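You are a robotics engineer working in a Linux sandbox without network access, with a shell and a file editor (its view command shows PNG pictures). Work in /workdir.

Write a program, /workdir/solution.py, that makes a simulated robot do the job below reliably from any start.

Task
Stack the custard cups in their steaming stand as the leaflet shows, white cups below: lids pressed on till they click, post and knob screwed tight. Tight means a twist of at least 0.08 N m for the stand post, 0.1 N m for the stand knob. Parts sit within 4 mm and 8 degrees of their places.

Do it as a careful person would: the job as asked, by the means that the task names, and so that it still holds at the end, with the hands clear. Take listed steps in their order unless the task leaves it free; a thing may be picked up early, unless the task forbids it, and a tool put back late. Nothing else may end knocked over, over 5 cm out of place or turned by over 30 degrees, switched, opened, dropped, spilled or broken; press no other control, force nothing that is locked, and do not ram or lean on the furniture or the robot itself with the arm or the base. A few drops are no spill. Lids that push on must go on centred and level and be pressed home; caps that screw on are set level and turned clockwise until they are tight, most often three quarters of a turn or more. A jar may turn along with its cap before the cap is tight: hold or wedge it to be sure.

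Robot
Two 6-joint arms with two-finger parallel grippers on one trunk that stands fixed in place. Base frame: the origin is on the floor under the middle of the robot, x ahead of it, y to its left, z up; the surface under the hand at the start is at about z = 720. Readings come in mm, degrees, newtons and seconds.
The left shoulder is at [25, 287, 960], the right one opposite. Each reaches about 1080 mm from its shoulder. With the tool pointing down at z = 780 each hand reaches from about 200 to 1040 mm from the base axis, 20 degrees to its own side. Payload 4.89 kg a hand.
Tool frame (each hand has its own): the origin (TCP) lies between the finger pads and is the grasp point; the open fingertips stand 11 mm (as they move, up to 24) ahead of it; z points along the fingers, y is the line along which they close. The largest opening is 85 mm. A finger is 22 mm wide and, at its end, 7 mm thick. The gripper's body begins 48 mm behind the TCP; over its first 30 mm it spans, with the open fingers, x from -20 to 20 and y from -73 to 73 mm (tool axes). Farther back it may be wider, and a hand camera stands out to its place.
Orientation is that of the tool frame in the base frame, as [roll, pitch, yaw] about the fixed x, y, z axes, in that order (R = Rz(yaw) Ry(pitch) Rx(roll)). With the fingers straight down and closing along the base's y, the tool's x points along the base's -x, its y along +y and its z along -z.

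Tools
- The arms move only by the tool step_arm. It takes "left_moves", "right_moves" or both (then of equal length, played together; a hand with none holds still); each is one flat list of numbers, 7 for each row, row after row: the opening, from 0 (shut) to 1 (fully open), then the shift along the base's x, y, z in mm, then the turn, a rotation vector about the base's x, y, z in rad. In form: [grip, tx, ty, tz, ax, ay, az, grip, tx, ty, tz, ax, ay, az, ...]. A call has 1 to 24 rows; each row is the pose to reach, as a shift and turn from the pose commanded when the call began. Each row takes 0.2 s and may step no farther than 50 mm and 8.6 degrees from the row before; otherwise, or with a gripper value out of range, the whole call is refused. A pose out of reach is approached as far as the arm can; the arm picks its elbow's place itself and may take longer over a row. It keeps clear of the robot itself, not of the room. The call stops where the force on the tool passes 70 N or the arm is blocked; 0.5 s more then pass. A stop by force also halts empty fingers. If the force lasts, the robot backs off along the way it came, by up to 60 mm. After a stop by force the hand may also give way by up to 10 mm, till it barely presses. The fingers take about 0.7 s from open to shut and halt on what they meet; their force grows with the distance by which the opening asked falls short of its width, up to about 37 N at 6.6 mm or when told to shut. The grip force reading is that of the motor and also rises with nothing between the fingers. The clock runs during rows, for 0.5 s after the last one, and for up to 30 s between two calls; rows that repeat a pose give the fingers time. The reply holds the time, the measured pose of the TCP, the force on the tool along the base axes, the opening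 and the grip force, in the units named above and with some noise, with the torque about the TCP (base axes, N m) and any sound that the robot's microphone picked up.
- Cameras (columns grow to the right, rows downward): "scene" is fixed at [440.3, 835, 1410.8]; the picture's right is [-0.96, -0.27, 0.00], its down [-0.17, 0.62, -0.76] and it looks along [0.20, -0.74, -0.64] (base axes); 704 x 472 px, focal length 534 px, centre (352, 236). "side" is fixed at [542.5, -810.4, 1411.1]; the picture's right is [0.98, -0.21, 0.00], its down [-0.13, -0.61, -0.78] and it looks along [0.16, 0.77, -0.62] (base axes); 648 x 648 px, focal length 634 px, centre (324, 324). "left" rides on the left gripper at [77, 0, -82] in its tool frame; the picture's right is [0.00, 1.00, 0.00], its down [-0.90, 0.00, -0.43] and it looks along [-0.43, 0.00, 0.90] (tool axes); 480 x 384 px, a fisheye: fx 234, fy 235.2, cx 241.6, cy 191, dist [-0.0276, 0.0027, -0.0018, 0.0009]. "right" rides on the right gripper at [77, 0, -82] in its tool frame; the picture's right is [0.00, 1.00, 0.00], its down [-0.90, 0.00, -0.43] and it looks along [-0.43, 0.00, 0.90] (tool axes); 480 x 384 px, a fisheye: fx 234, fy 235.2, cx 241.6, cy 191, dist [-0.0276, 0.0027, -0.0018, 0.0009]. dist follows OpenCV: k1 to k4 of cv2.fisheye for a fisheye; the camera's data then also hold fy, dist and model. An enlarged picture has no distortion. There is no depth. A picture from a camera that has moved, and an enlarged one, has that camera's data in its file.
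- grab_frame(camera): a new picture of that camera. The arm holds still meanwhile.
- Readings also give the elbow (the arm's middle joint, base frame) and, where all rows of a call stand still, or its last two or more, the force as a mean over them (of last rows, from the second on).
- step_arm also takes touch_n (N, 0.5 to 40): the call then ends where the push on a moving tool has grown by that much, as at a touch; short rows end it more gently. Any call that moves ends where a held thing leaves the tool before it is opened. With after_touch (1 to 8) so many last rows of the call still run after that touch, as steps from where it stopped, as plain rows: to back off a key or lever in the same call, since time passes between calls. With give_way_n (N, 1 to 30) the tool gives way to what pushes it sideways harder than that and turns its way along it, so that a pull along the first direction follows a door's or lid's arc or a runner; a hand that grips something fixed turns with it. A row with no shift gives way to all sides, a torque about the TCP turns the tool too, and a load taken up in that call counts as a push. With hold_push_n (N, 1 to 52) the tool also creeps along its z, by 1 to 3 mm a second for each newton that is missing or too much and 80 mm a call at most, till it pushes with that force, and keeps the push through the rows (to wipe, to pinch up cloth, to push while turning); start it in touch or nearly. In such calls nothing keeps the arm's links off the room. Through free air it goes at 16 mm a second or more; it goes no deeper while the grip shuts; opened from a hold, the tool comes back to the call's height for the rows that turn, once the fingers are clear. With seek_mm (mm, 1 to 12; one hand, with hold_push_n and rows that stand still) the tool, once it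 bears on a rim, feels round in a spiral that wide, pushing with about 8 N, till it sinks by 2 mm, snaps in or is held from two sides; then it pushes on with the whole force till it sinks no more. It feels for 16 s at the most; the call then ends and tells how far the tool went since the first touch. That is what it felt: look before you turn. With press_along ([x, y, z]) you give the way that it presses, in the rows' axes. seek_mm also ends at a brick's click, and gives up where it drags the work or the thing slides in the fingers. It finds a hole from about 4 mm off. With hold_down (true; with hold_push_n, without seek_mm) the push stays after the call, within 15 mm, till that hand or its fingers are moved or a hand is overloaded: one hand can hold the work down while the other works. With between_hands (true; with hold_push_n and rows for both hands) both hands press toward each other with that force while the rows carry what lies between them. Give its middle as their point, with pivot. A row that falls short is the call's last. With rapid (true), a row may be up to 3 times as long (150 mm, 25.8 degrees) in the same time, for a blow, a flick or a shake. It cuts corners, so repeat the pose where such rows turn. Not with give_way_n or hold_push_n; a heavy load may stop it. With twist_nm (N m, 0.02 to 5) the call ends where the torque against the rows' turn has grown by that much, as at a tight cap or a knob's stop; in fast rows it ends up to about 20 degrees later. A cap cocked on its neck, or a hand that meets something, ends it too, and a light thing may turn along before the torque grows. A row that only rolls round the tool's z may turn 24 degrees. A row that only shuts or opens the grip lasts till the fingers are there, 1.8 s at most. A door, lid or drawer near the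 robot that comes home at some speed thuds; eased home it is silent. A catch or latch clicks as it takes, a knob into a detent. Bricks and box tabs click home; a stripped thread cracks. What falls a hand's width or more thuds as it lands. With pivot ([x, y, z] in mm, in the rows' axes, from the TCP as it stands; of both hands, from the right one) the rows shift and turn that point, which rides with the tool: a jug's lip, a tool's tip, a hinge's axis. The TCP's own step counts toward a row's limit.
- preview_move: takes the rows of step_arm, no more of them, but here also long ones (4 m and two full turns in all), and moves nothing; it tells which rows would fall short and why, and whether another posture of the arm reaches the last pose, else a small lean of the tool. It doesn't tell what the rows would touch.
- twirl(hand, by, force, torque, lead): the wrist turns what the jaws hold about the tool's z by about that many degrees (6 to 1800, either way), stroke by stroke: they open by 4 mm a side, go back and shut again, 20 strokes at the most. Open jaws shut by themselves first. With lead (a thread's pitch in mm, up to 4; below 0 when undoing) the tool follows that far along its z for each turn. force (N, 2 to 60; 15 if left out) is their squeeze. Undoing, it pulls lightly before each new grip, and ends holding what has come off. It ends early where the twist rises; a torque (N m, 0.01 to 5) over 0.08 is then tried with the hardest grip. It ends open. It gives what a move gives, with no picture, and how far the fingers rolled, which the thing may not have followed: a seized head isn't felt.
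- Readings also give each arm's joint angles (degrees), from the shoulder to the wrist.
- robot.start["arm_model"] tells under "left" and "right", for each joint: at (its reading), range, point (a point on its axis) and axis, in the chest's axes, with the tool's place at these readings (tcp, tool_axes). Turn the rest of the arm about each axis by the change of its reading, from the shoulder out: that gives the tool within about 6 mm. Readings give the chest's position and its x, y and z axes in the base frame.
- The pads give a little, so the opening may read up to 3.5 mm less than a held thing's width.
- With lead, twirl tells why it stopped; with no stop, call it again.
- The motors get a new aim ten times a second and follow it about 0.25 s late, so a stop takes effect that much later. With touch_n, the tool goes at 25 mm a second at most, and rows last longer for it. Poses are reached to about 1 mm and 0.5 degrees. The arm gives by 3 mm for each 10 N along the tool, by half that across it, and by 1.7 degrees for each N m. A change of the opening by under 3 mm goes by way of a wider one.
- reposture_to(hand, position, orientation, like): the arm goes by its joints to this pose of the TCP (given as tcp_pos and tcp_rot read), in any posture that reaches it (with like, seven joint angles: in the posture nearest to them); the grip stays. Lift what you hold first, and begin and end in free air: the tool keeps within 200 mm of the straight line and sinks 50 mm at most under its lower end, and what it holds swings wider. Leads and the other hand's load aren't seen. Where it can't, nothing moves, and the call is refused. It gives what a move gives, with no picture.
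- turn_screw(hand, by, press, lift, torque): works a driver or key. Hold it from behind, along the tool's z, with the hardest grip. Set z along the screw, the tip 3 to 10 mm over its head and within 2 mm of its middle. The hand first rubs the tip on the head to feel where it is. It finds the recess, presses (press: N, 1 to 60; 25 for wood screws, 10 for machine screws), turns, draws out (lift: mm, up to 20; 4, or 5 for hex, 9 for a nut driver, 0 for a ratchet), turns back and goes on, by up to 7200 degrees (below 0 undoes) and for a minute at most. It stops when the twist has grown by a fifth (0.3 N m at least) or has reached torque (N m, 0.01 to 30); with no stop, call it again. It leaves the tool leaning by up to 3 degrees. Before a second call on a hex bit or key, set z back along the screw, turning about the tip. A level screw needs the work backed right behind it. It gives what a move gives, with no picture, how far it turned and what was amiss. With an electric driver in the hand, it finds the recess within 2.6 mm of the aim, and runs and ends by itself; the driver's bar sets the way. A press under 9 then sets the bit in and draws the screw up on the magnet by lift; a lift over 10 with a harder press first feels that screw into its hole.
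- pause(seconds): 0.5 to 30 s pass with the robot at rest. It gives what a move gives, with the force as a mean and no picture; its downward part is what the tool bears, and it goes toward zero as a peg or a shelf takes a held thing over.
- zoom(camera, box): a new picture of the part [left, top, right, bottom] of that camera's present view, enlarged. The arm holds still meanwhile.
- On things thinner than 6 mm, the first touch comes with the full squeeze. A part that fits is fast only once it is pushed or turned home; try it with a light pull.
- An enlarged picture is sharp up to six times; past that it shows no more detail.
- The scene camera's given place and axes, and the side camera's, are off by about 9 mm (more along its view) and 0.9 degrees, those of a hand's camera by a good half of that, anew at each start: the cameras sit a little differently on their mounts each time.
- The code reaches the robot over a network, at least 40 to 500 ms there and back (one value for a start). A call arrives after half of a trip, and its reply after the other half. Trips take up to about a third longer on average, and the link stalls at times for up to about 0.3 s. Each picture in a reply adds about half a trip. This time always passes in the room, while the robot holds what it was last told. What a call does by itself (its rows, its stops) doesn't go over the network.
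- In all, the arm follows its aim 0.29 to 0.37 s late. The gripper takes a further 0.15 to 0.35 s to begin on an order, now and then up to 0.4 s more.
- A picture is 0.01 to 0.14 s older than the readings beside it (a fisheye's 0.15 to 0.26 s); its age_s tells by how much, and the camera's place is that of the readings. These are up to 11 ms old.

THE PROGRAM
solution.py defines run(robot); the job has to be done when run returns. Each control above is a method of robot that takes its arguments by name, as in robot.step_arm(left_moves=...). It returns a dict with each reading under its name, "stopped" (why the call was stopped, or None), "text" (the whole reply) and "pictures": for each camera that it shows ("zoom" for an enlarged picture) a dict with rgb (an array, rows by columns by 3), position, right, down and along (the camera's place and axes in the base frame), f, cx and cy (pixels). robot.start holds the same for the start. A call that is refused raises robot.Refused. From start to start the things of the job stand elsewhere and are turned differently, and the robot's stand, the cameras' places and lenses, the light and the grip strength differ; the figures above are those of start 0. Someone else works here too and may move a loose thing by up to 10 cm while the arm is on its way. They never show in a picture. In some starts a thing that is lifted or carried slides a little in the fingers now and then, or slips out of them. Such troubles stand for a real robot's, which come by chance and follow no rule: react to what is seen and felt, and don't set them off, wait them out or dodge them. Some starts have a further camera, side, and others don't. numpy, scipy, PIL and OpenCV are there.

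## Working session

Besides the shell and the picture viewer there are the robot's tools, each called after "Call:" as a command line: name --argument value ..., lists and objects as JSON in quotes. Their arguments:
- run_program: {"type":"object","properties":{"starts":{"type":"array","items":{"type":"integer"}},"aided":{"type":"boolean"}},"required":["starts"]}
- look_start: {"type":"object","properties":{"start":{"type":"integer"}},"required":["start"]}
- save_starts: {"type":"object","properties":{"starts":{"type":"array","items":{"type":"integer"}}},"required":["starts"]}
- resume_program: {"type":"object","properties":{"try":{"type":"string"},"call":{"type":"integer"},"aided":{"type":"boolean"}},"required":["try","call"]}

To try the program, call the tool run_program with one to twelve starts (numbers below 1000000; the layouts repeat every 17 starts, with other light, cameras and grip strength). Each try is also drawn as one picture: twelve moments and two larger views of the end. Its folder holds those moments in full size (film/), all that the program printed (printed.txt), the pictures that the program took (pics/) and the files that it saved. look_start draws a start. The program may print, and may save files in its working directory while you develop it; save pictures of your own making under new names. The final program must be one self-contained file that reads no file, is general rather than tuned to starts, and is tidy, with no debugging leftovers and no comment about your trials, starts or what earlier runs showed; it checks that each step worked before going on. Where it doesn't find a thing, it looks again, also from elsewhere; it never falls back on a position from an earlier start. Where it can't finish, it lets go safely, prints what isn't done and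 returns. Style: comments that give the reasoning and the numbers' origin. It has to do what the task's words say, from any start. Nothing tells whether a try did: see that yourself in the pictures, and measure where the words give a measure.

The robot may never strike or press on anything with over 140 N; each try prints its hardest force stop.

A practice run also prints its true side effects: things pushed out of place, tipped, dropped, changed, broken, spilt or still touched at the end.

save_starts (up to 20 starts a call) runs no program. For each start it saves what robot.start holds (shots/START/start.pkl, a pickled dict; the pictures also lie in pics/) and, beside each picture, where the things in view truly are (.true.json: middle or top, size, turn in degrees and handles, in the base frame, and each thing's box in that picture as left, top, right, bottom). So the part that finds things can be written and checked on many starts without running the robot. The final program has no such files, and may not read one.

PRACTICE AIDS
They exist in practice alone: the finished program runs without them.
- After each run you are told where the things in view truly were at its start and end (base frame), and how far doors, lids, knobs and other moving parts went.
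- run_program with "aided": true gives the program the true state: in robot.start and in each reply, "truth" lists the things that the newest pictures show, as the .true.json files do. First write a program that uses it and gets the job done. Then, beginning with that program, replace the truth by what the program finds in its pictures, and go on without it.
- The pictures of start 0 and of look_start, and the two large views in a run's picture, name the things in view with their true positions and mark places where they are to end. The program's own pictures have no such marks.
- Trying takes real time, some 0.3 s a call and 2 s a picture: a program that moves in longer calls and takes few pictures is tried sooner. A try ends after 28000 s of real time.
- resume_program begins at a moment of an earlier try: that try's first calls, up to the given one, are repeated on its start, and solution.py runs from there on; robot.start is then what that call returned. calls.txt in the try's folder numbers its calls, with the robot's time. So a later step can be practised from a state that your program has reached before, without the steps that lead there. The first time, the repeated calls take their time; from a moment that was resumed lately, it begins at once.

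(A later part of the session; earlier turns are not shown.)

```bash
cd /workdir; cat src/g_*.py
```

```text
# ------------------------------------------------------------------- the job

ORDER = ["pierced foot", "post", "tier", *["white cup"] * 3, *["yellow lid"] * 3,
         "tier", *["brown cup"] * 3, *["teal lid"] * 3, "cover", "knob"]
# Twist asked for: the task's 0.08 and 0.1, and more than the sensor's noise on top.
TORQUES = {"post": 0.14, "knob": 0.17}
THREADS = {"post": 3, "knob": 6}    # how far they stand over their places before screwing
PITCH = 1.0     # of the M6 threads
TOUCH = 4       # a touch that stands clear of the force sensor's noise
PATIENCE = 5    # attempts at one step before the job is given up
# Rows of overviews as (how far in front of the stand, how far to its left each one is).  A
# picture takes in about 400 x 400 mm; the third row is only for what the others have missed.
SWEEPS = ((140, (-390, -130, 130, 390)), (280, (470, 230, 0, -230, -470)),
          (30, (-460, -200, 60, 320)))


def in_place(part, goal, proud, view):
    """Whether a part sits at its goal or this much higher, as far as one picture tells.

    A picture tells distance least well, so a part that seems too low is drawn up along
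    the line of sight.
    """
    sight, above = part.middle - view.eye, part.pose[2, 3] - goal[2, 3]
    if -7 < above < 0:
        part.pose = shifted(part.pose, sight * -above / sight[2])
    return (part.quality > 0.8 * MATCH and tilt(part.pose) < 7 and -7 < above < 3.5 + proud
            and math.dist(part.middle[:2], goal[:2, 3]) < 5)


class Job:
    def __init__(self, robot):
        self.robot = robot
        self.arms = [Arm(robot, side) for side in ("left", "right")]
        self.table = Table(self.arms)
        self.stack = self.table.stack
        self.sweeps = []        # the rows of overviews of the table as it was laid out
        self.ready = False      # whether the parts are found and the cameras calibrated
        self.busy = None        # the arm that is over the table; the other is at home
        self.doubted = None     # the part to look for after a setback
        self.fast = set()       # parts that are pressed home or screwed tight

    # ---- moving about

    def park(self, arm):
        arm.go(*self.table.route(arm, pointing(arm.home)), rest=0)

    def travel(self, arm, goal, opening=None, **options):
        if self.busy not in (arm, None):
            self.park(self.busy)
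        self.busy = arm
        if opening is not None:
            arm.grip = opening
        arm.go(*self.table.route(arm, goal), **options)

    def rise(self, arm, height, **options):
        arm.go(arm.drawn_in(shifted(arm.aim, Z * height)), **options)

    # ---- finding things

    def overview(self, arm, spot):
        self.travel(arm, spot, opening=WIDEST)
        return arm.picture((110, 30, 374, 270))     # all that shows above the fingers

    def survey(self):
        """Find the parts from 340 mm above the table, looking again from elsewhere if need be."""
        # The fixed camera is too coarse for the small parts, but shows where to look.
        glimpsed = find_parts([View(self.robot.start["pictures"]["scene"])], [], ("tier", "foot"))
        centre = np.mean([part.middle for part in glimpsed], axis=0) if glimpsed else (800, 0)
        self.sweeps = []
        for back, offsets in SWEEPS:
            self.sweeps.append([])
            for offset in offsets:
                arm = max(self.arms, key=lambda arm: arm.base[1] * (centre[1] + 2 * offset))
                spot = pointing((centre[0] - back, centre[1] + offset, TABLE + 340), lean=10)
                self.sweeps[-1].append(self.overview(arm, arm.drawn_in(spot)))
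            found = find_parts(sum(self.sweeps, []), [], KIT)
            centre = next((part.middle for part in found if part.kind == "foot"), centre)
            if len(found) == len(ORDER) and len(self.sweeps) > 1:
                break
        self.stack[:] = [part for part in found if part.kind == "foot"]
        self.table.loose = [part for part in found if part.kind != "foot"]
        if not self.stack:
            raise Setback("the stand's foot was not found")
        if self.table.behind is None:
            self.table.behind = self.stack[0].middle

    def calibrate(self, arm):
        """Look at one lid from six sides and distances to learn where the camera sits."""
        def lookouts(lid):
            facing = bearing(lid.middle - arm.base)
            for distance, yaw, lean, aside in ((200, 0, 0, 110), (110, 0, 25, 0), (110, 65, -15, 0),
                                               (70, 65, 0, 0), (70, -65, 0, 0), (130, -65, 0, -80)):
                spot = pointing(lid.middle, facing + yaw, lean) @ pose((0, aside, -distance))
                if arm.reaches(spot) and self.table.room(arm, spot[None], WIDEST)[0] > 12:
                    yield spot

        lids = [part for part in self.table.loose if part.kind == "lid"]
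        if not lids:
            raise Setback("no lid was found")
        # An untried lid with the most views; of those, a level one in the middle of the range.
        lid = min(lids, key=lambda lid: (
            sum(apart(lid.pose, mishap) < 20 for mishap in self.table.mishaps),
            -len(list(lookouts(lid))),
            abs(math.dist(lid.middle, arm.base) - 650) + 10 * tilt(lid.pose)))
        views = []
        for spot in lookouts(lid):
            self.travel(arm, spot, opening=WIDEST, rest=2)
            views.append(arm.look([lid], 18))
        if len(views) < 4 or hand_eye(views, lid) > 0.8:
            arm.mount = MOUNT
            self.table.mishaps.append(lid.pose)
            raise Setback(f"the {lid.name} did not stay where it was seen")
        arm.calibrated = True

    def chart(self):
        """With both cameras calibrated, place the parts anew and note where the board is."""
        views = sum(self.sweeps, [])
        parts = [part for part in self.table.parts if part.kind != "knob"]
        for part in parts:
            showing = [view for view in views if view.frames(part)]
            locate(part, showing, 9, parts)
            ground_part(part, showing, parts)
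            if part.quality < MATCH and part.kind != "foot":    # it was mistaken, or has moved
                self.table.loose.remove(part)
        self.table.loose += find_parts(views, self.table.parts, KIT)
        foot = self.stack[0]
        foot.pose = pose((*foot.pose[:2, 3], BOARD))
        self.table.level = [part.middle[:2] for part in parts if part.pose[2, 3] > BOARD - 3]

    def top_tier(self):
        """The uppermost tier with the cups and lids on it; together they can turn on the post."""
        tiers = [index for index, part in enumerate(self.stack) if part.kind == "tier"]
        return self.stack[tiers[-1]:tiers[-1] + 7] if tiers else []

    def sight_stand(self, arm, support):
        """Measure where the stand is, and in it the part that takes the next one."""
        views, others, tier = [arm.look(self.stack, 10)], self.table.parts, self.top_tier()
        match = fit(self.stack, views, (8, 8, 0, 0, 0, 4 * bool(tier)), self.stack[0].pose, others)
        if tier:    # it has a little play on the post, as a cup has in its ring
            match = max(match, fit(tier, views, (1, 1, 0, 0, 0, 8), tier[0].pose, others))
        if match < MATCH:
            self.doubted = self.stack[0]
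            raise Setback("the stand is not where it was")
        if support.kind == "cup":
            fit([support], views, (2, 2, 0, 0, 0, 0), None, others, FINE)

    def find_stand(self):
        """Find the stand again after someone has moved it, by up to 10 cm."""
        foot, arm = self.stack[0], self.table.nearest_arm(self.stack[0])
        self.travel(arm, self.table.vantage(arm, foot, 200), opening=WIDEST)
        view, shifts = arm.look(self.stack, 115), grid(115)
        shift = shifts[matches(view, self.stack, shifts).argmax()]
        for part in self.stack:
            part.pose = shifted(part.pose, shift)
        tier = self.top_tier()
        if tier:
            turns = foot.pose @ pose(rotation=turn(Z, SPINS)) @ inverse(foot.pose)
            best = max(turns, key=lambda turned: matches(
                view, [Part(part.kind, turned @ part.pose) for part in tier], grid(4)).max())
            for part in tier:
                part.pose = best @ part.pose
        self.sight_stand(arm, foot)

    def leads(self, part):
        """Places in which a lost part may be, as parts put there; the likeliest first."""
        yield part
        if part.name == ORDER[len(self.stack)] and overlap(part, self.stack[0]):
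            yield Part(part.kind, self.next_place()[1])
        for earlier in self.sweeps:
            earlier = sorted(earlier, key=lambda view: view.arm is not self.busy)
            views = [self.overview(view.arm, view.tool) for view in earlier]
            changed = changed_spots(views, earlier, self.table.parts, part.middle)
            alike = (spot for spot in likely_spots(views, part.kind)
                     if vacant(Part(part.kind, pose((*spot, BOARD))), self.table.parts))
            for spot in (*changed[:3], *islice(alike, 2)):
                yield Part(part.kind, pose((*spot, BOARD)))
        for offset in circle(50, 3):
            yield Part(part.kind, shifted((self.top_tier() or self.stack)[0].pose, offset))

    def hunt(self, part):
        """Find a part that was moved, has fallen or was overlooked, by close looks."""
        best, shown_in, reach = Part(part.kind, part.pose), None, 60
        size = reach + max(part.shape.radius, part.shape.height / 2)
        for lead in self.leads(part):
            arm = self.table.nearest_arm(lead)
            self.travel(arm, self.table.vantage(arm, lead, size), opening=WIDEST)
            below = resting(part.kind, lead.middle, np.eye(3))
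            views = [arm.look([lead, below], size - part.shape.radius)]
            seen = seek(lead, views, reach, self.table.parts)
            # A cup that has fallen over doesn't show its custard.
            if seen.quality > best.quality and (tilt(seen.pose) > 45
                                                or finish_of(seen, views) == part.finish):
                best, shown_in = seen, views[0]
            if best.quality > SURE:
                break
        if best.quality < MATCH:
            raise Setback(f"the {part.name} was not found")
        best.finish, goal = part.finish, self.next_place()[1]
        if (best.name == ORDER[len(self.stack)]
                and in_place(best, goal, THREADS.get(best.kind, 0), shown_in)):
            self.settle(best, goal)
            self.stack.append(best)
        else:
            self.table.loose.append(best)

    # ---- taking and setting down

    def close_in(self, plan):
        """Bring the open fingers round the part, looking twice on the way.

        Returns False if it lies so differently that the grasp has to be chosen anew.
        """
        arm, part, planned = plan.arm, plan.part, plan.tool
        others, self.doubted = [other for other in self.table.parts if other is not part], part

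        def suits(seen):
            """Place the part as it was seen; tells whether the planned grasp is still good."""
            if seen.quality < MATCH:
                raise Setback(f"the {part.name} is not where it was seen")
            part.pose = seen.pose
            ground_part(part, views, others)
            plan.spin = bearing(-planned[:3, 1] @ part.pose[:3, :3]) + 90
            cost = self.table.costs(arm, plan.tool[None], part, plan.grasp, 30)[0]
            return (cost < np.inf and plan.tool[:3, 2] @ planned[:3, 2] > 0.96
                    and math.dist(plan.tool[:3, 3], planned[:3, 3]) < 10)

        # Come straight down, as far as that is possible between the fingers.
        up = unit(Z - planned[:3, 1] * planned[2, 1])
        clear = part.hull[:, 2].max() - planned[2, 3] + 36
        self.travel(arm, arm.drawn_in(shifted(planned, up * (clear + 50))),
                    opening=plan.grasp.width + SLACK)
        views = [arm.look([part], 18)]
        if not suits(seek(part, views, 20, others)):
            return False
        arm.go(shifted(plan.tool, up * clear))
        views.append(arm.look([part], 8))
        near = Part(part.kind, part.pose)
        locate(near, views[1:], 3, others)
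        # Both pictures tell the distance better than the nearer one, as long as they agree.
        both = seek(part, views, 4, others)
        if not suits(both if both.quality > 0.8 * near.quality > 0.8 * MATCH else near):
            return False
        if arm.move(shifted(plan.tool, up * (clear - 10)), plan.tool, touch_n=TOUCH):
            raise Setback(f"the fingers met something on their way round the {part.name}")
        return True

    def grip(self, plan):
        """Shut the fingers on the part, and check by their opening that they have it."""
        arm, part, grasp = plan.arm, plan.part, plan.grasp
        arm.go(opening=grasp.width - 8, rest=3)
        if not -4 < arm.opening - grasp.width < 2:
            raise Setback(f"the fingers did not close on the {part.name}")
        hold = inverse(arm.pose) @ part.pose
        hold[1, 3] -= (hold @ (0, 0, grasp.height, 1))[1]   # they have centred it
        arm.load, arm.grasp, arm.hold, arm.source = part, grasp, hold, arm.pose

    def sight_load(self, arm):
        """Measure how the part sits in the fingers."""
        part = arm.load
        lower = Part(part.kind, shifted(part.pose, Z * -0.2 * part.shape.height))
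        locate_held(part, arm.look([part, lower], 10), arm.grasp)
        if part.quality < MATCH:
            raise Setback(f"the {part.name} is not in the fingers as it was")
        arm.hold = inverse(arm.pose) @ part.pose

    def over(self, arm, goal, height):
        """The tool pose that has the load this high above the goal."""
        return shifted(goal, Z * height) @ inverse(arm.hold)

    def lower(self, arm, goal):
        """Lower the load until it bears on something; returns how far above the goal it is then."""
        for _ in range(5):      # rubbing along the post may count as a touch too
            before = arm.load.pose[2, 3] - goal[2, 3]
            stopped = arm.move(self.over(arm, goal, -4), touch_n=TOUCH)
            if stopped and "as was asked" not in stopped:
                raise Setback(f"the {arm.side} arm was stopped: {stopped}")
            above = arm.load.pose[2, 3] - goal[2, 3]
            if above < 2 or before - above < 1.5:
                break
        return above

    def press(self, arm, force, **options):
        arm.move(rest=5, hold_push_n=force, press_along=[0, 0, -1], **options)

    def release(self, arm, rise):
        arm.load = None
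        arm.go(opening=arm.grasp.width + SLACK, rest=2)
        self.rise(arm, rise)

    def set_down(self, arm):
        """Lower the load and let it go; the touch tells when, however it sits in the fingers."""
        arm.move(shifted(arm.aim, Z * (TABLE - 10 - arm.load.bottom)), touch_n=TOUCH)
        self.release(arm, 50)

    def take(self, candidates, goal, rise):
        """Pick up the handiest of the candidates for this goal, by way of free spots if need be."""
        for _ in range(10):
            plans = [self.table.plan(part, goal, rise) for part in candidates]
            stop, plan = None, min(filter(None, plans), key=lambda plan: plan.cost, default=None)
            if plan is None:
                self.doubted = candidates[0]
                stop, plan = self.table.relay(candidates[0], goal, rise)
            if self.close_in(plan):
                arm = plan.arm
                self.grip(plan)
                if arm.move(shifted(arm.aim, Z * 30), touch_n=8):   # no part weighs over 3 N
                    arm.load = None
                    raise Setback(f"the {plan.part.name} is stuck")
                if stop is None:
                    return arm
                spin = self.table.landing(arm, stop, 40)
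                self.travel(arm, self.over(arm, stop @ spin, 40))
                self.set_down(arm)
        raise Setback(f"the {candidates[0].name} could not be picked up")

    # ---- the steps of the leaflet

    def next_place(self):
        """The part that carries the next one, the place for that, and from how high it is guided.

        The heights are those at which the parts sit when they are home.
        """
        kind = ORDER[len(self.stack)].split()[-1]
        foot, post, tier = self.stack[0], self.stack[:2][-1], self.top_tier()
        if kind == "post":
            return foot, foot.pose @ pose(Z * 16.1), 12
        if kind == "cup":
            return tier[0], tier[0].pose @ pose(SEATS[3 - len(tier)] + Z * PLATE), 9
        if kind == "lid":
            return tier[-3], tier[-3].pose @ pose(Z * 34), 8
        if kind == "knob":
            return post, post.pose @ pose(Z * 130), 13
        if tier:    # a tier or the cover rests on the tube of the tier below
            height, facing = tier[0].pose[2, 3] + tier[0].shape.height, bearing(tier[0].pose[:3, 0])
        else:       # one ring faces the robot; that keeps the others from being behind the post
            aside = bearing(foot.middle - self.table.nearest_arm(foot).base)
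            height, facing = post.pose[2, 3], 180 + aside / 3
        goal = pose((*post.pose[:2, 3], height), turn(Z, facing))
        return post, goal, post.pose[2, 3] + post.shape.height - height

    def draw_foot_near(self):
        """Slide the foot toward the nearer arm if that can hardly reach over it upright."""
        foot, arm = self.stack[0], self.table.nearest_arm(self.stack[0])

        def spare(shift):       # with the fingers round the knob
            return arm.posture(pointing((*(foot.middle + shift)[:2], BOARD + 185)))[0]

        # At most 40 mm, so that it stays within the 5 cm that the task allows.
        shifts = np.vstack([circle(radius, 24) for radius in range(5, 41, 5)])
        rim = foot.pose[:3, 3] + circle(foot.shape.radius, 60)
        shifts = shifts[self.table.gaps(rim + shifts[:, None], foot) > 4]
        if spare(0) > 25 or not len(shifts):
            return
        shift = max(shifts, key=lambda shift: min(spare(shift), 35) - np.linalg.norm(shift) / 20)
        for _ in range(3):
            plan = self.table.plan(foot, shifted(foot.pose, shift), 30)
            if plan and self.close_in(plan):
                self.grip(plan)
                plan.arm.go(shifted(plan.arm.aim, shift), stride=6)
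                self.release(plan.arm, 60)
                foot.pose = pose((*foot.pose[:2, 3], BOARD))
                return

    def seat(self, arm, goal, guided):
        """Lower the load onto its place and press it home; tells whether it went."""
        part, arm.clicked = arm.load, False
        arm.go(self.over(arm, goal, guided + 5))
        above = self.lower(arm, goal)
        if part.kind == "lid":
            self.press(arm, 12)     # much more would slide the fingers down its smooth side
            if arm.clicked:
                self.fast.add(part)
            return arm.clicked or part.pose[2, 3] - goal[2, 3] < 3
        if part.kind in THREADS:    # it sinks to where the threads meet
            engaged = goal[2, 3] + THREADS[part.kind] + 3
            self.press(arm, 8)
            if part.pose[2, 3] > engaged:
                self.press(arm, 8, seek_mm=3)
            return part.pose[2, 3] < engaged
        if above > 3 and part.kind != "cup":    # it has caught on the post's end
            self.press(arm, 8, seek_mm=3)
            goal = pose((*part.pose[:2, 3], goal[2, 3]), goal[:3, :3])
            above = self.lower(arm, goal)
        if above < 3 and part.kind == "tier":   # it may have turned in the fingers on the way
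            self.sight_load(arm)
            if abs(bearing(part.pose[:3, 0] @ goal[:3, :3])) > 2.5:
                arm.go(self.over(arm, goal, 2))
                above = self.lower(arm, goal)
        return above < 3

    def settle(self, part, goal):
        """Take a part that was seen in its place as level there; a cup has play in its ring."""
        spot = (part.pose if part.kind == "cup" else goal)[:2, 3]
        twist = bearing(part.pose[:3, 0]) if part.kind in TWISTS else 0
        part.pose = pose((*spot, goal[2, 3]), turn(Z, twist))

    def check(self, arm, part, goal, proud):
        """See that the part, now let go, sits in its place or at most `proud` above it."""
        seen = Part(part.kind, shifted(goal, Z * proud))
        view = arm.look([seen], 10)
        locate(seen, [view], 5, set(self.stack) - {part})
        if not in_place(seen, goal, proud, view):
            raise Setback(f"the {part.name} does not sit in its place")
        part.pose = seen.pose
        self.settle(part, goal)

    def stack_next(self):
        name, foot = ORDER[len(self.stack)], self.stack[0]
        candidates = [part for part in self.table.loose if part.name == name]
        if not candidates:
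            finish, _, kind = name.rpartition(" ")
            return self.hunt(Part(kind, foot.pose, finish))
        support, goal, guided = self.next_place()
        rise = guided + 25
        # One that has fallen onto the stand is in the way of the others.
        arm = self.take([part for part in candidates if overlap(part, foot)] or candidates,
                        goal, rise)
        part = arm.load
        for _ in range(3):
            spin = self.table.landing(arm, goal, rise)
            hover = arm.drawn_in(self.over(arm, goal @ spin, guided + 35))
            wanted = [support] if part.kind == "lid" else self.stack    # a lid hides its own cup
            self.travel(arm, self.table.lookout(arm, hover, wanted))
            self.sight_stand(arm, support)
            if not np.allclose(arm.pose, hover, atol=5):
                self.travel(arm, hover)
            self.sight_load(arm)
            goal = self.next_place()[1]
            if self.seat(arm, goal @ spin, guided):
                break
            arm.go(shifted(arm.aim, Z * (goal[2, 3] + rise - part.pose[2, 3])), stride=15)
        else:
            raise Setback(f"the {name} would not go into its place")
        self.release(arm, guided + 55)
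        self.check(arm, part, goal, THREADS.get(part.kind, 0))
        self.table.loose.remove(part)
        self.stack.append(part)

    def press_lid(self, lid):
        """Press with the shut fingers on a lid that was not heard to click."""
        plan = self.table.plan(lid, lid.pose, 30, grasps(0, lid.shape.height, 0, (0, 10, 20)))
        if plan is None:
            raise Setback(f"no arm can press on the {lid.name}")
        arm, self.doubted = plan.arm, lid
        self.travel(arm, arm.drawn_in(shifted(plan.tool, Z * 30)), opening=0)
        if not arm.move(shifted(plan.tool, Z * 12), shifted(plan.tool, Z * -4), touch_n=TOUCH):
            raise Setback(f"the {lid.name} is not on its cup")
        arm.clicked = False
        for force in (25, 40):      # silence after both means that it had clicked already
            if not arm.clicked:
                self.press(arm, force)
        self.rise(arm, 60, opening=WIDEST * 0.8)
        self.check(arm, lid, lid.pose, 0)
        self.fast.add(lid)

    def screw(self, part):
        """Turn the post or the knob clockwise until the wrist feels it tight."""
        arm, grasp, self.doubted = self.table.nearest_arm(part), part.shape.grasps[0], part
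        tools = holds(part, grasp)
        hold = shifted(tools[abs(arm.posture(part.pose @ tools)[1]).argmin()],
                       Z * THREADS[part.kind] / 2)
        self.travel(arm, arm.drawn_in(shifted(part.pose @ hold, Z * 75)),
                    opening=grasp.width + SLACK)
        self.sight_stand(arm, part)
        tool = part.pose @ hold
        arm.go(shifted(tool, Z * (part.shape.height - grasp.height + grasp.bite + 8)))
        if arm.move(tool, touch_n=TOUCH):
            raise Setback(f"the fingers met something on their way round the {part.name}")
        for _ in range(5):      # one call makes two or three turns
            stopped = arm.read(self.robot.twirl(hand=arm.side, by=1800, force=20,
                                                torque=TORQUES[part.kind], lead=PITCH))
            if stopped:
                break
        arm.go(opening=grasp.width + SLACK)
        self.rise(arm, 70)
        if "twist" not in str(stopped):
            raise Setback(f"the {part.name} did not come tight")
        self.check(arm, part, part.pose, 0)
        self.fast.add(part)

    # ---- the whole

    def free_hand(self):
        """After a setback: put back what the hand holds, and get it out from among the parts."""
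        arm = self.busy
        if arm is None:
            return
        self.table.mishaps.append(arm.pose)
        if arm.load and arm.load.kind != "foot":
            with suppress(Setback):     # with no way back, it goes down where it is
                self.rise(arm, 30, stride=15)
                self.travel(arm, arm.drawn_in(shifted(arm.source, Z * 60)))
        if arm.load:
            self.set_down(arm)
        else:
            arm.go(opening=arm.opening + 10, rest=2)
            self.rise(arm, 50)

    def recover(self):
        """Find out how things stand after a setback."""
        self.free_hand()
        part, self.doubted = self.doubted, None
        if not self.ready or part is None:
            return
        if part.kind == "foot":
            return self.find_stand()
        (self.stack if part in self.stack else self.table.loose).remove(part)
        self.hunt(part)

    def prepare(self):
        for arm in self.arms:
            self.park(arm)
        self.survey()
        for arm in sorted(self.arms, key=lambda arm: arm is not self.busy):
            if not arm.calibrated:
                self.calibrate(arm)
        self.chart()
        self.draw_foot_near()
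        self.ready = True

    def undone(self):
        """The steps that remain, in their order."""
        verbs = {"post": "screw tight", "knob": "screw tight", "lid": "press home"}
        return ([f"{verbs[part.kind]} the {part.name}" for part in self.stack
                 if part.kind in verbs and part not in self.fast]
                + [f"stack the {name}" for name in ORDER[max(len(self.stack), 1):]])

    def proceed(self):
        if not self.ready:
            self.prepare()
        while self.undone():
            top, self.doubted = self.stack[-1], None
            if top.kind in THREADS and top not in self.fast:
                self.screw(top)
            elif top.kind == "lid" and top not in self.fast:
                self.press_lid(top)
            else:
                self.stack_next()

    def work(self):
        troubles, setbacks = (Setback, self.robot.Refused), []
        while self.undone() and setbacks.count(len(self.stack)) < PATIENCE:
            try:
                if setbacks:
                    self.recover()
                self.proceed()
            except troubles as setback:
                setbacks.append(len(self.stack))
                print(f"Setback with {len(self.stack)} parts stacked: {setback}")
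        if self.undone():
            print("Not done:", ", ".join(self.undone()))
            with suppress(*troubles):
                self.free_hand()
        if self.busy:
            with suppress(*troubles):
                self.park(self.busy)


def run(robot):
    Job(robot).work()
```

```bash
cd /workdir; cat src/f_*.py; cat dev/trace.py
```

```text
# ------------------------------------------------------------------ planning

SPINS = np.arange(0, 360, 10)
SLACK = 16      # how much wider than a part the fingers open
ROOM = 3        # least gap between the hand and a part it is not to touch
WRIST = 60      # radius of the wrist's joints


def holds(part, grasp, spins=SPINS):
    """Tool poses in the part's frame that hold it by this grasp, one for each spin."""
    depth = tip_depth(grasp.width)
    tool = pointing(Z * grasp.height, lean=grasp.lean) @ pose(Z * (grasp.bite - depth))
    corners = np.array([(-11, 0, depth), (11, 0, depth)])
    # A leaning pad's corner must come no lower on the part than the tip of an upright one,
    tool = shifted(tool, Z * max(0, grasp.height - grasp.bite - apply(tool, corners)[:, 2].min()))
    # nor down to the ground if the part lies on its side.
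    tools = part.pose @ pose(rotation=turn(Z, spins)) @ tool
    lift = (part.bottom + 1.5 - apply(tools, corners)[..., 2].min(-1)).clip(0)
    return inverse(part.pose) @ shifted(tools, lift[..., None] * Z)


@dataclass
class Plan:
    cost: float
    arm: Arm
    part: Part
    grasp: Grasp
    spin: float

    @property
    def tool(self):
        return self.part.pose @ holds(self.part, self.grasp, self.spin)


class Table:
    """What stands on the table, and where a hand has room among it."""

    def __init__(self, arms):
        self.arms = arms
        self.loose = []     # parts still to be stacked
        self.stack = []     # the foot and what sits on it, in order
        self.level = []     # spots known to lie on the board
        self.behind = None  # where the foot was laid out, in front of the leaflet
        self.mishaps = []   # poses at which something went wrong

    @property
    def parts(self):
        return self.stack + self.loose

    def nearest_arm(self, part):
        return min(self.arms, key=lambda arm: math.dist(arm.base, part.middle))

    def gaps(self, points, without=None):
        """For each set of points, the least distance to a part, the leaflet or the robot."""
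        gaps = np.maximum(points[..., 0] - 165, points[..., 2] - 800)   # the robot's own stand
        if self.behind is not None:
            gaps = np.minimum(gaps, leaflet_gap(points, self.behind))
        low, high = points.reshape(-1, 3).min(0) - 80, points.reshape(-1, 3).max(0) + 80
        for part in self.parts:
            for x, y, radius, top in part.columns() if part is not without else ():
                if top > low[2] and math.dist(np.clip((x, y), low[:2], high[:2]), (x, y)) < radius:
                    level = np.hypot(points[..., 0] - x, points[..., 1] - y) - radius
                    gaps = np.minimum(gaps, np.maximum(level, points[..., 2] - top))
        return gaps.min(-1)

    def ground(self, points, part):
        """Height of the ground under points near a part, which may lie off the board."""
        if part is None or part.bottom > BOARD - 3 or not self.level:
            return BOARD
        spot = part.middle[:2]
        toward = unit(np.clip(spot, np.min(self.level, 0), np.max(self.level, 0)) - spot)
        return np.where((points[..., :2] - spot) @ toward > part.shape.radius - 3, BOARD, TABLE)

    def room(self, arm, poses, opening, part=None):
        """The gap that the hand and wrist have at each pose while they work on `part`."""
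        points, wrist = apply(poses, hand_points(opening)), arm.posture(poses)[2]
        ground = self.ground(points, part)
        if part is not None:    # a part that lies lower than expected shows that the ground does
            ground = np.minimum(ground, np.maximum(part.bottom, ground - 1.5))
        gaps = np.minimum(self.gaps(points, part), self.gaps(wrist) - WRIST)
        clear = (points[..., 2] > ground).all(-1) & (wrist[..., 2] > BOARD + WRIST + 20).all(-1)
        return np.where(clear, gaps, -1)

    def costs(self, arm, poses, part, grasp, rise):
        """How awkward it is to hold the part at each pose, and to go up from it by `rise`.

        One point is a millimetre less room than 12, a centimetre less spare reach than 4,
        60 degrees of roll or 12 of lean.
        """
        spare, roll, _ = arm.posture(poses)
        lean = np.degrees(np.arccos(np.clip(-poses[:, 2, 2], -1, 1)))
        usable = (lean < 100) & arm.reaches(poses) & arm.reaches(shifted(poses, Z * rise))
        result = np.full(len(poses), np.inf)
        if usable.any():
            gaps = self.room(arm, poses[usable], grasp.width + SLACK, part)
            result[usable] = np.where(gaps > ROOM, 12 - gaps.clip(max=12), np.inf)
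        for mishap in self.mishaps:     # try a grasp that differs by 25 degrees or more
            near = np.linalg.norm(poses[:, :3, 3] - mishap[:3, 3], axis=1) < 40
            result += 6 * (near & (abs(poses[:, :3, 1] @ mishap[:3, 1]) > 0.9))
        return result + (40 - spare.clip(max=40)) / 10 + abs(roll) / 60 + (lean / 12) ** 1.1

    def plan(self, part, goal, rise, choice=None):
        """The best arm and grasp to take a part straight to its goal, or None."""
        plans = []
        for arm, grasp in product(self.arms, choice or part.shape.grasps):
            tools = holds(part, grasp)
            taking = self.costs(arm, part.pose @ tools, part, grasp, np.ptp(part.hull[:, 2]) + 15)
            if taking.min() < np.inf:
                # Round parts may land turned any way, a tier by thirds of a turn.
                ways = len(SPINS) // 3 if part.kind == "tier" else 1
                setting = self.costs(arm, goal @ tools, part, grasp, rise).reshape(-1, ways).min(0)
                total = taking + np.resize(setting, len(SPINS))
                plans.append(Plan(total.min(), arm, part, grasp, SPINS[total.argmin()]))
        return min((plan for plan in plans if plan.cost < np.inf),
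                   key=lambda plan: plan.cost, default=None)

    def free_places(self, part, rotation):
        """Clear places on the board for the part turned this way; those near both arms first."""
        board = cv2.convexHull(np.float32(self.level))
        spots = [spot for spot in CELLS[::15, ::15].reshape(-1, 2)
                 if cv2.pointPolygonTest(board, spot, True) > 15]
        spots.sort(key=lambda spot: max(math.dist(spot, arm.base[:2]) for arm in self.arms))
        stops = (resting(part.kind, spot, rotation) for spot in spots)
        return [stop.pose for stop in stops if self.gaps(stop.hull, part) > 20]

    def relay(self, part, goal, rise):
        """A free place from which the part can be taken on, with the plan to bring it there.

        A fallen part is stood up.  One that is upside down or faces the wrong way for
        that is first laid so that it can be.
        """
        first = part.pose
        lying = turn(circle(1, 8), np.array(90)) if tilt(first) > 45 else []
        for rotation in (np.eye(3), *lying):
            places = self.free_places(part, rotation)
            for stop in places[::1 + len(places) // 12]:
                plan = self.plan(part, stop, 40)
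                part.pose = stop
                upright = pose((*part.middle[:2], BOARD))
                onward = plan and (self.plan(part, goal, rise) or
                                   tilt(stop) > 45 and self.plan(part, upright, 40))
                part.pose = first
                if onward:
                    return stop, plan
        raise Setback(f"no arm can bring the {part.name} to its place")

    def landing(self, arm, goal, rise):
        """The spin about the goal's axis with which the hand best sets its load there."""
        spins = SPINS[::len(SPINS) // 3] if arm.load.kind == "tier" else SPINS
        spins = pose(rotation=turn(Z, spins))
        costs = self.costs(arm, goal @ spins @ inverse(arm.hold), arm.load, arm.grasp, rise)
        if costs.min() == np.inf:
            raise Setback(f"the {arm.load.name} cannot be put down as it is held")
        return spins[costs.argmin()]

    def lookout(self, arm, hover, parts):
        """A pose at or near `hover` from which the load hides little of these parts."""
        view, load, options = View(arm.lens, arm), Part(arm.load.kind, hover), []
        for offset in np.vstack([np.zeros(3), *(circle(r, 8) + Z * 30 for r in (70, 140, 200))]):
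            view.tool = shifted(hover, offset)
            load.pose = view.tool @ arm.hold
            gap = self.gaps(apply(view.tool, arm.cloud()), arm.load)
            if not options or arm.reaches(view.tool) and gap > 15:
                seen = len(shown_outline(parts, view, [load, *self.stack])[0])
                options.append((seen / (1 + np.linalg.norm(offset) / 120), view.tool))
        return max(options, key=lambda option: option[0])[1]

    def vantage(self, arm, part, size):
        """A pose from which the camera sees this far round the part, beside the open fingers."""
        aimed = pointing(part.middle, bearing(part.middle - arm.base), 10)
        spots = np.array([arm.drawn_in(aimed @ pose((-40, 0, -1.5 * size - more)))
                          for more in range(0, 200, 30)])
        return spots[np.argmax(self.room(arm, spots, WIDEST) > 20)]

    def route(self, arm, goal):
        """Rows of poses to the goal that keep hand and load clear of everything.

        A load goes at 150 mm/s, so that it doesn't swing, and stays low, so that it would
        not fall far; but 60 mm over the board it passes even a cup that was moved unseen.
        """
        stride, margin, pick = (30, 14, min) if arm.load else (42, 18, max)
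        cloud, way = arm.cloud(), np.array([arm.aim, *arm.rows(arm.aim, goal, stride)])

        def gaps(poses):
            wrist = self.gaps(arm.posture(poses)[2]) - WRIST
            return np.minimum(self.gaps(apply(poses, cloud), arm.load), wrist)

        heights = np.full(len(way), pick(way[[0, -1], 2, 3]))
        heights[[0, -1]] = way[[0, -1], 2, 3]
        steps = np.arange(len(way))
        climbs = abs(steps - steps[:, None]) * math.sqrt(LONGEST_ROW ** 2 - stride ** 2)
        for _ in range(40):
            ramps = (heights - climbs).max(1)
            # Once up, it stays up until the last thing in the way is passed.
            ramps = np.minimum(np.maximum.accumulate(ramps),
                               np.maximum.accumulate(ramps[::-1])[::-1])
            over = np.array([arm.drawn_in(shifted(row, Z * (height - row[2, 3])))
                             for row, height in zip(way, ramps)])
            low = (gaps(over) < margin) | (apply(over, cloud)[..., 2].min(1) < BOARD + 60)
            if not low.any():
                rows = np.array([arm.aim, *arm.rows(arm.aim, over[0], stride), *over[1:],
                                 *arm.rows(over[-1], goal, stride)])
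                clear = gaps(rows)      # the ends may lie closer to things than the rest
                if clear.min() > min(clear[0], clear[-1], 2 * ROOM) - 2:
                    return rows[1:]
                break
            # The arm cuts corners, so the rows next to a low one are raised with it.
            heights = np.maximum(heights, maximum_filter1d(low * (over[:, 2, 3] + 10), 3))
        raise Setback(f"the {arm.side} hand has no clear way")


# ================= development tracing (not part of the final program)
import pickle, time, traceback, os
cv2.setNumThreads(1)
np.set_printoptions(precision=1, suppress=True, linewidth=200)
_T = open('trace.txt', 'w'); _N = [0, 0.0]; _JOB = [None]
def _log(*a): print(f'{_N[0]:4d} {_N[1]:6.1f}', *a, file=_T, flush=True)
class _Spy:
    def __init__(s, robot): s._r = robot; s.start = robot.start; s.Refused = robot.Refused
    def __getattr__(s, name):
        f = getattr(s._r, name)
        def call(**k):
            r = f(**k); _N[0] += 1; _N[1] = r.get('clock', _N[1])
            if name == 'zoom': return r
            side = 'left' if 'left_moves' in k else 'right' if 'right_moves' in k else k.get('hand', 'left')
            rows = k.get(side + '_moves'); opt = {a: b for a, b in k.items() if 'moves' not in a and a != 'press_along'}
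            extra = {a: b for a, b in r.items() if not a.startswith('stopped') and a not in ('text', 'pictures', 'clock', 'stopped', 'truth', 'chest position', 'chest axes') and not a.startswith(('left_', 'right_', 'left j', 'right j'))}
            _log('   ', name, side[0], f'{len(rows)//7}r g{rows[-7]*85:.0f}' if rows else '', opt or '', np.array(r[side + '_tcp_pos']), 'F', np.array(r.get(side + '_mean force', r[side + '_ft_force'])), 'T', r[side + '_wrist_torque'], 'o', r[side + '_opening'], r[side + '_gripper_force'], (r['stopped'] or '').replace('the force on the tool changed by as much as was asked', 'TOUCH').split('; the commanded')[0], extra or '')
            if 'click' in r['text'] or 'sound' in r['text']: _log('     TEXT', ' | '.join(l for l in r['text'].split('\n') if not l.startswith(('left', 'right', 'chest', 'clock')))[:500])
            return r
        return call
def _short(x):
    if isinstance(x, Part): return f'{x.name}@{x.pose[:3,3]}t{tilt(x.pose):.1f}y{bearing(x.pose[:3,0]):.1f}q{x.quality:.2f}'
    if isinstance(x, Arm): return x.side
    if isinstance(x, Plan): return f'plan({x.arm.side},{_short(x.part)},{x.grasp.lean},{x.spin:.0f},{x.cost:.1f})'
    if isinstance(x, np.ndarray): return str(x[:3, 3]) if x.shape == (4, 4) else str(x)
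    if isinstance(x, (list, tuple)): return '[' + ','.join(map(_short, x)) + ']'
    if isinstance(x, float): return f'{x:.2f}'
    return str(x)
def _wrap(name):
    f = getattr(Job, name)
    def g(self, *a, **k):
        _log('>', name, *map(_short, a)); r = f(self, *a, **k)
        if name in ('survey', 'chart'): _log('<', name, _short(self.table.parts))
        elif name == 'calibrate': _log('<', name, (a[0].mount - MOUNT)[:3, 3])
        elif r is not None: _log('<', name, _short(r))
        if name in ('stack_next', 'screw', 'prepare', 'press_lid'): _save(self)
        return r
    setattr(Job, name, g)
def _save(job):
    pickle.dump(dict(stack=[(p.kind, p.pose, p.finish) for p in job.stack], loose=[(p.kind, p.pose, p.finish) for p in job.table.loose], level=job.table.level, behind=job.table.behind,
                     mounts=[a.mount for a in job.arms], busy=job.busy and job.busy.side, fast=[job.stack.index(p) for p in job.fast if p in job.stack], extra=getattr(job, '_extra', None)), open(f'state_{_N[0]:04d}.pkl', 'wb'))
for _n in [n for n, f in vars(Job).items() if callable(f) and n not in ('__init__', 'travel', 'next_place', 'work', 'sweep', 'press', 'release', 'park', 'proceed', 'rise', 'over', 'top_tier', 'undone', 'leads', 'overview', 'settle')]: _wrap(_n)
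_fit0 = fit; _Q = [0]
_he0 = hand_eye
def hand_eye(views, lid):
    _Q[0] = 1; r = _he0(views, lid); _Q[0] = 0; _log("      hand_eye", r, _short(lid))
    for v in views: _draw(v, [lid], [])
    return r
def _draw(v, parts, others):
    im = v.lens['rgb'][:, :, ::-1].copy()
    for u in v.pixels(shown_outline(parts, v, others)[0]): cv2.circle(im, (int(u[0] * 16), int(u[1] * 16)), 14, (255, 0, 255), -1, cv2.LINE_AA, 4)
    cv2.imwrite(f'v{v.n:04d}.jpg', im)
def fit(parts, views, spread, frame=None, others=(), scales=THOROUGH):
    before = parts[0].pose; q = _fit0(parts, views, spread, frame, others, scales)
    v = views[-1] if views else None
    if v is not None and getattr(v, 'n', None) and not _Q[0] and (scales != FINE or max(spread) < 4):
        _log('      fit', len(parts), len(views), _short(parts[0]), 'd', parts[0].pose[:3, 3] - before[:3, 3]); _draw(v, parts, others)
    return q
_seek0 = seek
def seek(part, views, reach, others):
    _Q[0] = 1; r = _seek0(part, views, reach, others); _Q[0] = 0
    _log('      seek', len(views), reach, _short(r), 'd', r.middle - part.middle); _draw(views[-1], [r], [o for o in others if o is not part])
    return r
_look0 = Arm.look
def _look(self, parts, margin):
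    v = _look0(self, parts, margin); v.n = _N[0]
    pickle.dump(dict(side=self.side, lens={k: x for k, x in v.lens.items() if k != 'rgb'}, tool=v.tool, opening=v.opening, mount=self.mount, parts=[(p.kind, p.pose) for p in parts],
                     others=[(p.kind, p.pose) for p in _JOB[0].table.parts if p not in parts]), open(f'v{v.n:04d}.pkl', 'wb'))
    return v
Arm.look = _look
_init0 = Job.__init__
def _init(self, robot): _JOB[0] = self; _init0(self, robot)
Job.__init__ = _init
_run0 = run
def print(*a, _p=print, **k):
    if 'file' in k: return _p(*a, **k)
    _log('!!', *a); _p(_N[0], str(' '.join(map(str, a)))[:170])
def run(robot):
    try: _run0(_Spy(robot))
    except BaseException as e:
        _log(traceback.format_exc()); print('FAILED', _N, repr(e)[:200])
    print('stacked', len(_JOB[0].stack), 'cpu', round(time.process_time()))
```

```bash
cd /workdir; cat src/e_*.py
```

```text
# ------------------------------------------------------------- finding parts

CELL = 2.0      # mm per cell of the table maps
CELLS = np.stack(np.meshgrid(np.arange(170, 1170, CELL), np.arange(-700, 836, CELL)), -1)
KIT = {"tier": ["", ""], "foot": ["pierced"], "cover": [""], "lid": ["yellow", "teal"] * 3,
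       "cup": ["white", "brown"] * 3, "post": [""], "knob": [""]}
# Tilts at which a part may come to rest: on the board's 8 mm edge, on another part, on its
# side or upside down.
TILTS = {"foot": (), "tier": (7,), "cover": (9,), "lid": (14, 35), "cup": (16, 50, 86, 180),
         "post": (90,), "knob": (20, 45, 70, 96, 180)}
# How far a fit may tip a part, which bridges those tilts.
LEANS = {"foot": 1, "tier": 4, "cover": 6, "lid": 14, "cup": 16, "post": 4, "knob": 16}
# Turns to try for the parts that are not quite round: three rings, eight flutes.
TWISTS = {"tier": np.arange(-60, 60, 20), "knob": np.arange(-15, 30, 15)}


def level_map(view, height, parts=()):
    """The picture laid out on a level plane, and where it shows that plane."""
    coarse = np.dstack([CELLS[::4, ::4] + 1.5 * CELL, np.full(CELLS[::4, ::4].shape[:2], height)])
    pixels = cv2.resize(view.pixels(coarse).astype(np.float32), None, fx=4, fy=4)
    shown = view.shows(coarse.reshape(-1, 3), parts).reshape(coarse.shape[:2])
    return sample(view.blurred(0.7), pixels), shown.repeat(4, 0).repeat(4, 1)


def edge_map(view, height):
    """Edges on a level plane as complex numbers: twice their angle, strength up to 1."""
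    image, covered = level_map(view, height)
    across, down = cv2.Sobel(image, -1, 1, 0, scale=1 / 8), cv2.Sobel(image, -1, 0, 1, scale=1 / 8)
    channels = np.ones(3, np.float32)
    doubled = (across ** 2 - down ** 2) @ channels + 2j * ((across * down) @ channels)
    return doubled * (covered / (abs(doubled) + 4))


def ring_kernel(radius):
    reach = int(radius / CELL) + 3
    rows, columns = np.mgrid[-reach:reach + 1, -reach:reach + 1] * CELL
    weights = np.exp(-((np.hypot(rows, columns) - radius) / CELL) ** 2)
    return np.complex64(weights / weights.sum() * np.exp(-2j * np.arctan2(rows, columns)))


def likeness(view, kind):
    """For each cell, how much it looks as if a part of this kind stood there."""
    shape = SHAPES[kind]
    if kind == "knob":      # it may lie any way round, but it is dark and has no colour
        light, red, yellow = np.moveaxis(level_map(view, BOARD + 18)[0], -1, 0)
        paleness = cv2.blur(np.log(light + np.hypot(red, yellow) + 10), (9, 9))
        around = [np.roll(paleness, step, (0, 1)) for step in np.int32(circle(32 / CELL, 8)[:, :2])]
        return np.sort(around, axis=0)[2] - paleness
    if kind == "post":      # its two sides run straight away from the camera
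        across = unit(CELLS - view.eye[:2])[..., ::-1] * (-1, 1)
        heights = np.linspace(10, shape.height - 20, 6)
        edges = sum(edge_map(view, BOARD + z) for z in heights) / len(heights)
        sides = np.float32((edges * (across @ (1, -1j)) ** 2).real)
        return np.minimum(*(sample(sides, (CELLS + side * across - CELLS[0, 0]) / CELL)
                            for side in (-shape.radius, shape.radius)))
    rims = [rim for rim in shape.backs or shape.rims if rim[:2] == (0, 0)]
    return sum(fftconvolve(edge_map(view, BOARD + z), ring_kernel(radius), "same").real
               for _, _, z, radius, *_ in rims) / len(rims)


def peaks(score):
    """The spots at which a map peaks, the highest first."""
    tops = (score == maximum_filter(score, 21)) & (score > 0.02)
    return CELLS[tops][np.argsort(-score[tops])]


def likely_spots(views, kind):
    """Spots on the table that look like this kind of part."""
    total, covers = 0, 0.5
    for view in views:
        covered = level_map(view, BOARD + SHAPES[kind].height / 2)[1]
        covered = minimum_filter(covered, 15, mode="constant")
        total += maximum_filter(likeness(view, kind), 3) * covered
        covers += covered
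    return peaks(cv2.GaussianBlur(total / covers, (0, 0), 1))


def changed_spots(views, earlier, known, near):
    """Spots with edges that neither were there earlier nor belong to a known part.

    Those near the given place count for more.
    """
    total, covers = 0, 0.5
    for view, before in zip(views, earlier):
        covered = minimum_filter(level_map(view, BOARD, known)[1], 9, mode="constant")
        new, old = abs(edge_map(view, BOARD)), abs(edge_map(before, BOARD))
        total += (new - maximum_filter(old, 5)).clip(0) * covered
        covers += covered
    score = cv2.GaussianBlur(total / covers, (0, 0), 14 / CELL)
    return peaks(score / (1 + np.linalg.norm(CELLS - near[:2], axis=2) / 300))


def best_of(parts):
    return max(parts, key=lambda part: part.quality)


def locate(part, views, reach, others=(), scales=THOROUGH):
    """Fit a part that is within `reach` of where it is thought to be."""
    others, twists = [other for other in others if other is not part], TWISTS.get(part.kind, ())
    spin = 0.55 * (twists[1] - twists[0]) if len(twists) else 0

    def fitted(start, spread, scales):
        trial = Part(part.kind, start)
        fit([trial], views, spread, pose(trial.middle, start[:3, :3]), others, scales)
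        return trial

    def tipped(lean):
        start, spread = part.pose, np.array([reach, reach, min(reach, 7), lean, lean, spin])
        if spin:
            start = best_of(fitted(start @ pose(rotation=turn(Z, twist)), spread, FINE)
                            for twist in twists).pose
            spread /= 2
        return fitted(start, spread, scales)

    seen = tipped(LEANS[part.kind])
    if tilt(part.pose) < 3 < tilt(seen.pose):   # from overhead a gleam can pass for a tilt
        level = tipped(0)
        if level.quality > 0.95 * seen.quality:
            seen = level
    part.pose, part.quality = seen.pose, seen.quality


def locate_held(part, view, grasp):
    """Fit a part that may have slid down between the pads or swung about their line."""
    if part.kind in TWISTS:     # the fingers may have rolled it onto one of its flats
        seen = Part(part.kind, part.pose)
        locate(seen, [view], 3, scales=FINE)
        twist = bearing(seen.pose[:3, 0] @ part.pose[:3, :3])
        part.pose = part.pose @ pose(rotation=turn(Z, twist))
    axis, across, spin = part.pose[:3, 2], view.tool[:3, 1], 3 * (part.kind in TWISTS)
    frame = pose(part.pose[:3, 3] + axis * grasp.height,
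                 np.c_[np.cross(across, axis), unit(across - axis * (across @ axis)), axis])
    overlap = part.shape.height - grasp.height + grasp.bite
    slid = [Part(part.kind, shifted(part.pose, Z * -slide)) for slide in np.arange(0, overlap, 7)]
    for trial in slid:          # once the pads barely hold it, it can tip sideways too
        fit([trial], [view], (6, 1.5, 5, 8, 20, spin), frame, scales=FINE)
    slid = best_of(slid)
    fit([slid], [view], (2, 0.7, 2, 1.5, 3, spin), frame)
    if fit([part], [view], (5, 0.7, 5, 1.5, 10, spin), frame) < 0.9 * slid.quality:
        part.pose, part.quality = slid.pose, slid.quality


def resting(kind, spot, rotation):
    """A part that is turned this way and rests on the board with its middle over the spot."""
    part = Part(kind, pose(rotation=rotation))
    part.pose = shifted(part.pose, (*(spot[:2] - part.middle[:2]), BOARD - part.bottom))
    return part


def grid(reach):
    """Level shifts out to this reach, close enough that a blurred edge cannot pass between."""
    steps = np.arange(-reach, reach + 1, 2 + reach / 100)
    return np.array([(x, y, 0) for x, y in product(steps, steps) if math.hypot(x, y) <= reach])


def matches(view, parts, shifts):
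    """How well the parts' outline lies along the picture's edges after each of these shifts."""
    points, tangents = map(np.vstack, zip(*(outline(part, view.eye) for part in parts)))
    shown = view.unhidden(points, parts)
    points, tangents = points[shown], tangents[shown]
    doubled = 2 * np.radians(bearing(view.normals(points, tangents)))
    edges = sample(view.edges, view.pixels(points + shifts[:, None]), cv2.BORDER_CONSTANT)
    return np.einsum("spc,pc->s", edges, np.c_[np.cos(doubled), np.sin(doubled)]) / len(points)


def credibility(part, view, others):
    """The match of a fitted part, weighed against the ways in which a wrong guess can match.

    A corner of the board fits only some sides of an outline, so its worse half counts extra.
    A lid or a tier's ring may fit all of it, so edges within 3.5 mm of known ones don't count.
    """
    points, tangents = shown_outline([part], view, others)
    if len(points) < 12 or any(math.dist(part.middle, other.middle) < 8 for other in others):
        return 0.0
    pixels = view.pixels(points)
    match = edge_profiles(view, pixels, view.normals(points, tangents), 0.5)
    known = unit(shown_outline(others, view, [part])[0] - view.eye)
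    gaps = np.linalg.norm(np.cross((points - view.eye)[:, None], known), axis=2)
    match = match[:, HALF - 2:HALF + 3].max(1) * (gaps > 3.5).all(1)
    octants = bearing(pixels - view.pixels(part.middle)) // 45
    sides = sorted(match[octants == octant].mean() for octant in set(octants))
    quality = (part.quality + np.mean(sides[:max(1, len(sides) // 2)])) / 2
    # Propped up or upside down is rare, and from overhead looks much like upright.
    quality *= 0.9 if 20 < tilt(part.pose) < 60 or tilt(part.pose) > 120 else 1
    # A good match of a few points means little.
    return quality * min(1, 2.5 * len(points) / len(outline(part, view.eye)[0]))


def seek(part, views, reach, others):
    """Find a part within `reach` of where it is thought to be, however it lies.

    Each way of resting is slid over the last picture, and the most promising ones are
    fitted to all the pictures.  Returns the best as a new part.
    """
    others, view = [other for other in others if other is not part], views[-1]
    shifts = grid(reach)
    for x, y, radius, top in (column for other in others for column in other.columns()):
        over = np.linalg.norm((part.middle + shifts)[:, :2] - (x, y), axis=1) < radius + 5
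        shifts[over, 2] = shifts[over, 2].clip(top - BOARD)     # it may have fallen on that
    shifts = np.vstack([shifts, shifts + Z * (TABLE - BOARD)])

    def placed(rotation):
        trial = resting(part.kind, part.middle, rotation)
        scores = matches(view, [trial], shifts)
        trial.pose, trial.quality = shifted(trial.pose, shifts[scores.argmax()]), scores.max()
        return trial

    def ranked(trials):
        return sorted(trials, key=lambda trial: -trial.quality)

    def refit(trials, reach, scales):
        for trial in trials:
            locate(trial, views, reach, others, scales)
            trial.quality = credibility(trial, view, others)
        return ranked(trials)

    tips, twists = [np.eye(3)], turn(Z, TWISTS.get(part.kind, np.zeros(1)))
    for angle in TILTS[part.kind]:      # the long, thin post needs fine steps of heading
        tips += list(turn(circle(1, {90: 72, 180: 1}.get(angle, 12)), np.array(angle)))
    upright, *tipped = (best_of(map(placed, tip @ twists)) for tip in tips)
    trials = [Part(part.kind, part.pose), upright, *ranked(tipped)[:1 + 2 * len(TILTS[part.kind])]]
    return refit(refit(trials, 7, FINE)[:3], 3, THOROUGH)[0]


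def ground_part(part, views, others):
    """Use that a part which is nearly level, on the board or the table, is quite so."""
    others = [other for other in others if other is not part]
    level = min((BOARD, TABLE), key=lambda height: abs(part.pose[2, 3] - height))
    if tilt(part.pose) < 3 and abs(part.pose[2, 3] - level) < 3:
        part.pose = pose((*part.pose[:2, 3], level), turn(Z, bearing(part.pose[:3, 0])))
        fit([part], views, (3, 3, 0, 0, 0, 2 * (part.kind in TWISTS)), None, others, FINE)


def colour_of(part, views):
    """Hue, saturation and value of a lid's top or of the custard in a cup."""
    points = apply(part.pose, circle(10, 12) + (0, 0, min(part.shape.height, 35)))
    return np.median([view.hsv(points) for view in views if view.frames(part)], axis=0)


def finish_of(part, views):
    """What the part's top looks like; a cup is told by its custard."""
    views = [view for view in views if view.frames(part)]
    if not views:
        return "unseen"
    if part.kind == "foot":     # its plate is pierced all over, so lightness jumps round a circle
        ring = apply(part.pose, circle(60, 300) + (0, 0, 14))
        jumps = [np.median(abs(np.diff(sample(view.lab, view.pixels(ring)[None])[0, :, 0])))
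                 for view in views]
        return "pierced" if max(jumps) > 1 else "plain"
    if part.kind not in ("lid", "cup"):
        return ""
    hue, saturation, _ = colour_of(part, views)
    if 140 < hue < 220 and saturation > 0.3:
        return "teal"
    # Saturation: a gleam on chocolate is under 0.17, vanilla 0.2 to 0.55, a yellow lid over
    # 0.55.  Bright light blurs that last bound, so each kind has the benefit of the doubt.
    if 35 < hue < 75 and saturation > 0.17:
        return "yellow" if saturation > (0.47 if part.kind == "lid" else 0.62) else "white"
    return "brown"


def overlap(a, b):
    return apart(pose(a.middle), pose(b.middle)) < a.shape.radius + b.shape.radius - 10


def leaflet_gap(points, foot):
    """Distance to the space kept free for the leaflet, which leans back behind the foot.

    It is 480 wide and 280 high, and starts where the board ends, 95 behind the foot's axis.
    """
    x, y, z = np.moveaxis(points - (*foot[:2], TABLE), -1, 0)
    return np.maximum.reduce([0.88 * (95 + 0.53 * z - x), abs(y) - 270, z - 290])


def vacant(trial, known):
    """Whether the trial stands clear of known parts and of the leaflet with its drawings."""
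    return not any(overlap(trial, part)
                   or part.kind == "foot" and leaflet_gap(trial.middle, part.middle) < 0
                   for part in known)


def find_parts(views, known, kinds):
    """The parts of these kinds that wide pictures show standing, other than the known ones.

    The most telling shapes go first, since each part found rules out a place.
    """
    found = list(known)

    def wanted(trial):
        if not vacant(trial, found):
            return False
        trial.finish = finish_of(trial, views)
        return KIT[trial.kind].count(trial.finish) > sum(part.name == trial.name for part in found)

    def merit(trial):   # from afar a vanilla cup can pass for a pale yellow lid
        return trial.quality + (colour_of(trial, views)[1] / 2 if trial.kind == "lid" else 0)

    for kind in kinds:
        missing = len(KIT[kind]) - sum(part.kind == kind for part in found)
        if not missing:
            continue
        trials = (Part(kind, pose((*spot, BOARD))) for spot in likely_spots(views, kind))
        trials = list(islice(filter(wanted, trials), missing + 3))
        # From afar the knob's outline tells less than its darkness, so it keeps that order.
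        if kind != "knob":
            for trial in trials:
                # Until they are calibrated the hands' cameras disagree, so each fit uses one.
                showing = [view for view in views if view.frames(trial)]
                arm = min(showing, key=lambda view: apart(view.pose, trial.pose)).arm
                locate(trial, [view for view in showing if view.arm is arm], 8, found)
            trials = [trial for trial in trials if trial.quality > MATCH and wanted(trial)]
            trials.sort(key=merit, reverse=True)
        for trial in trials:
            if wanted(trial):
                found.append(trial)
    return found[len(known):]
```

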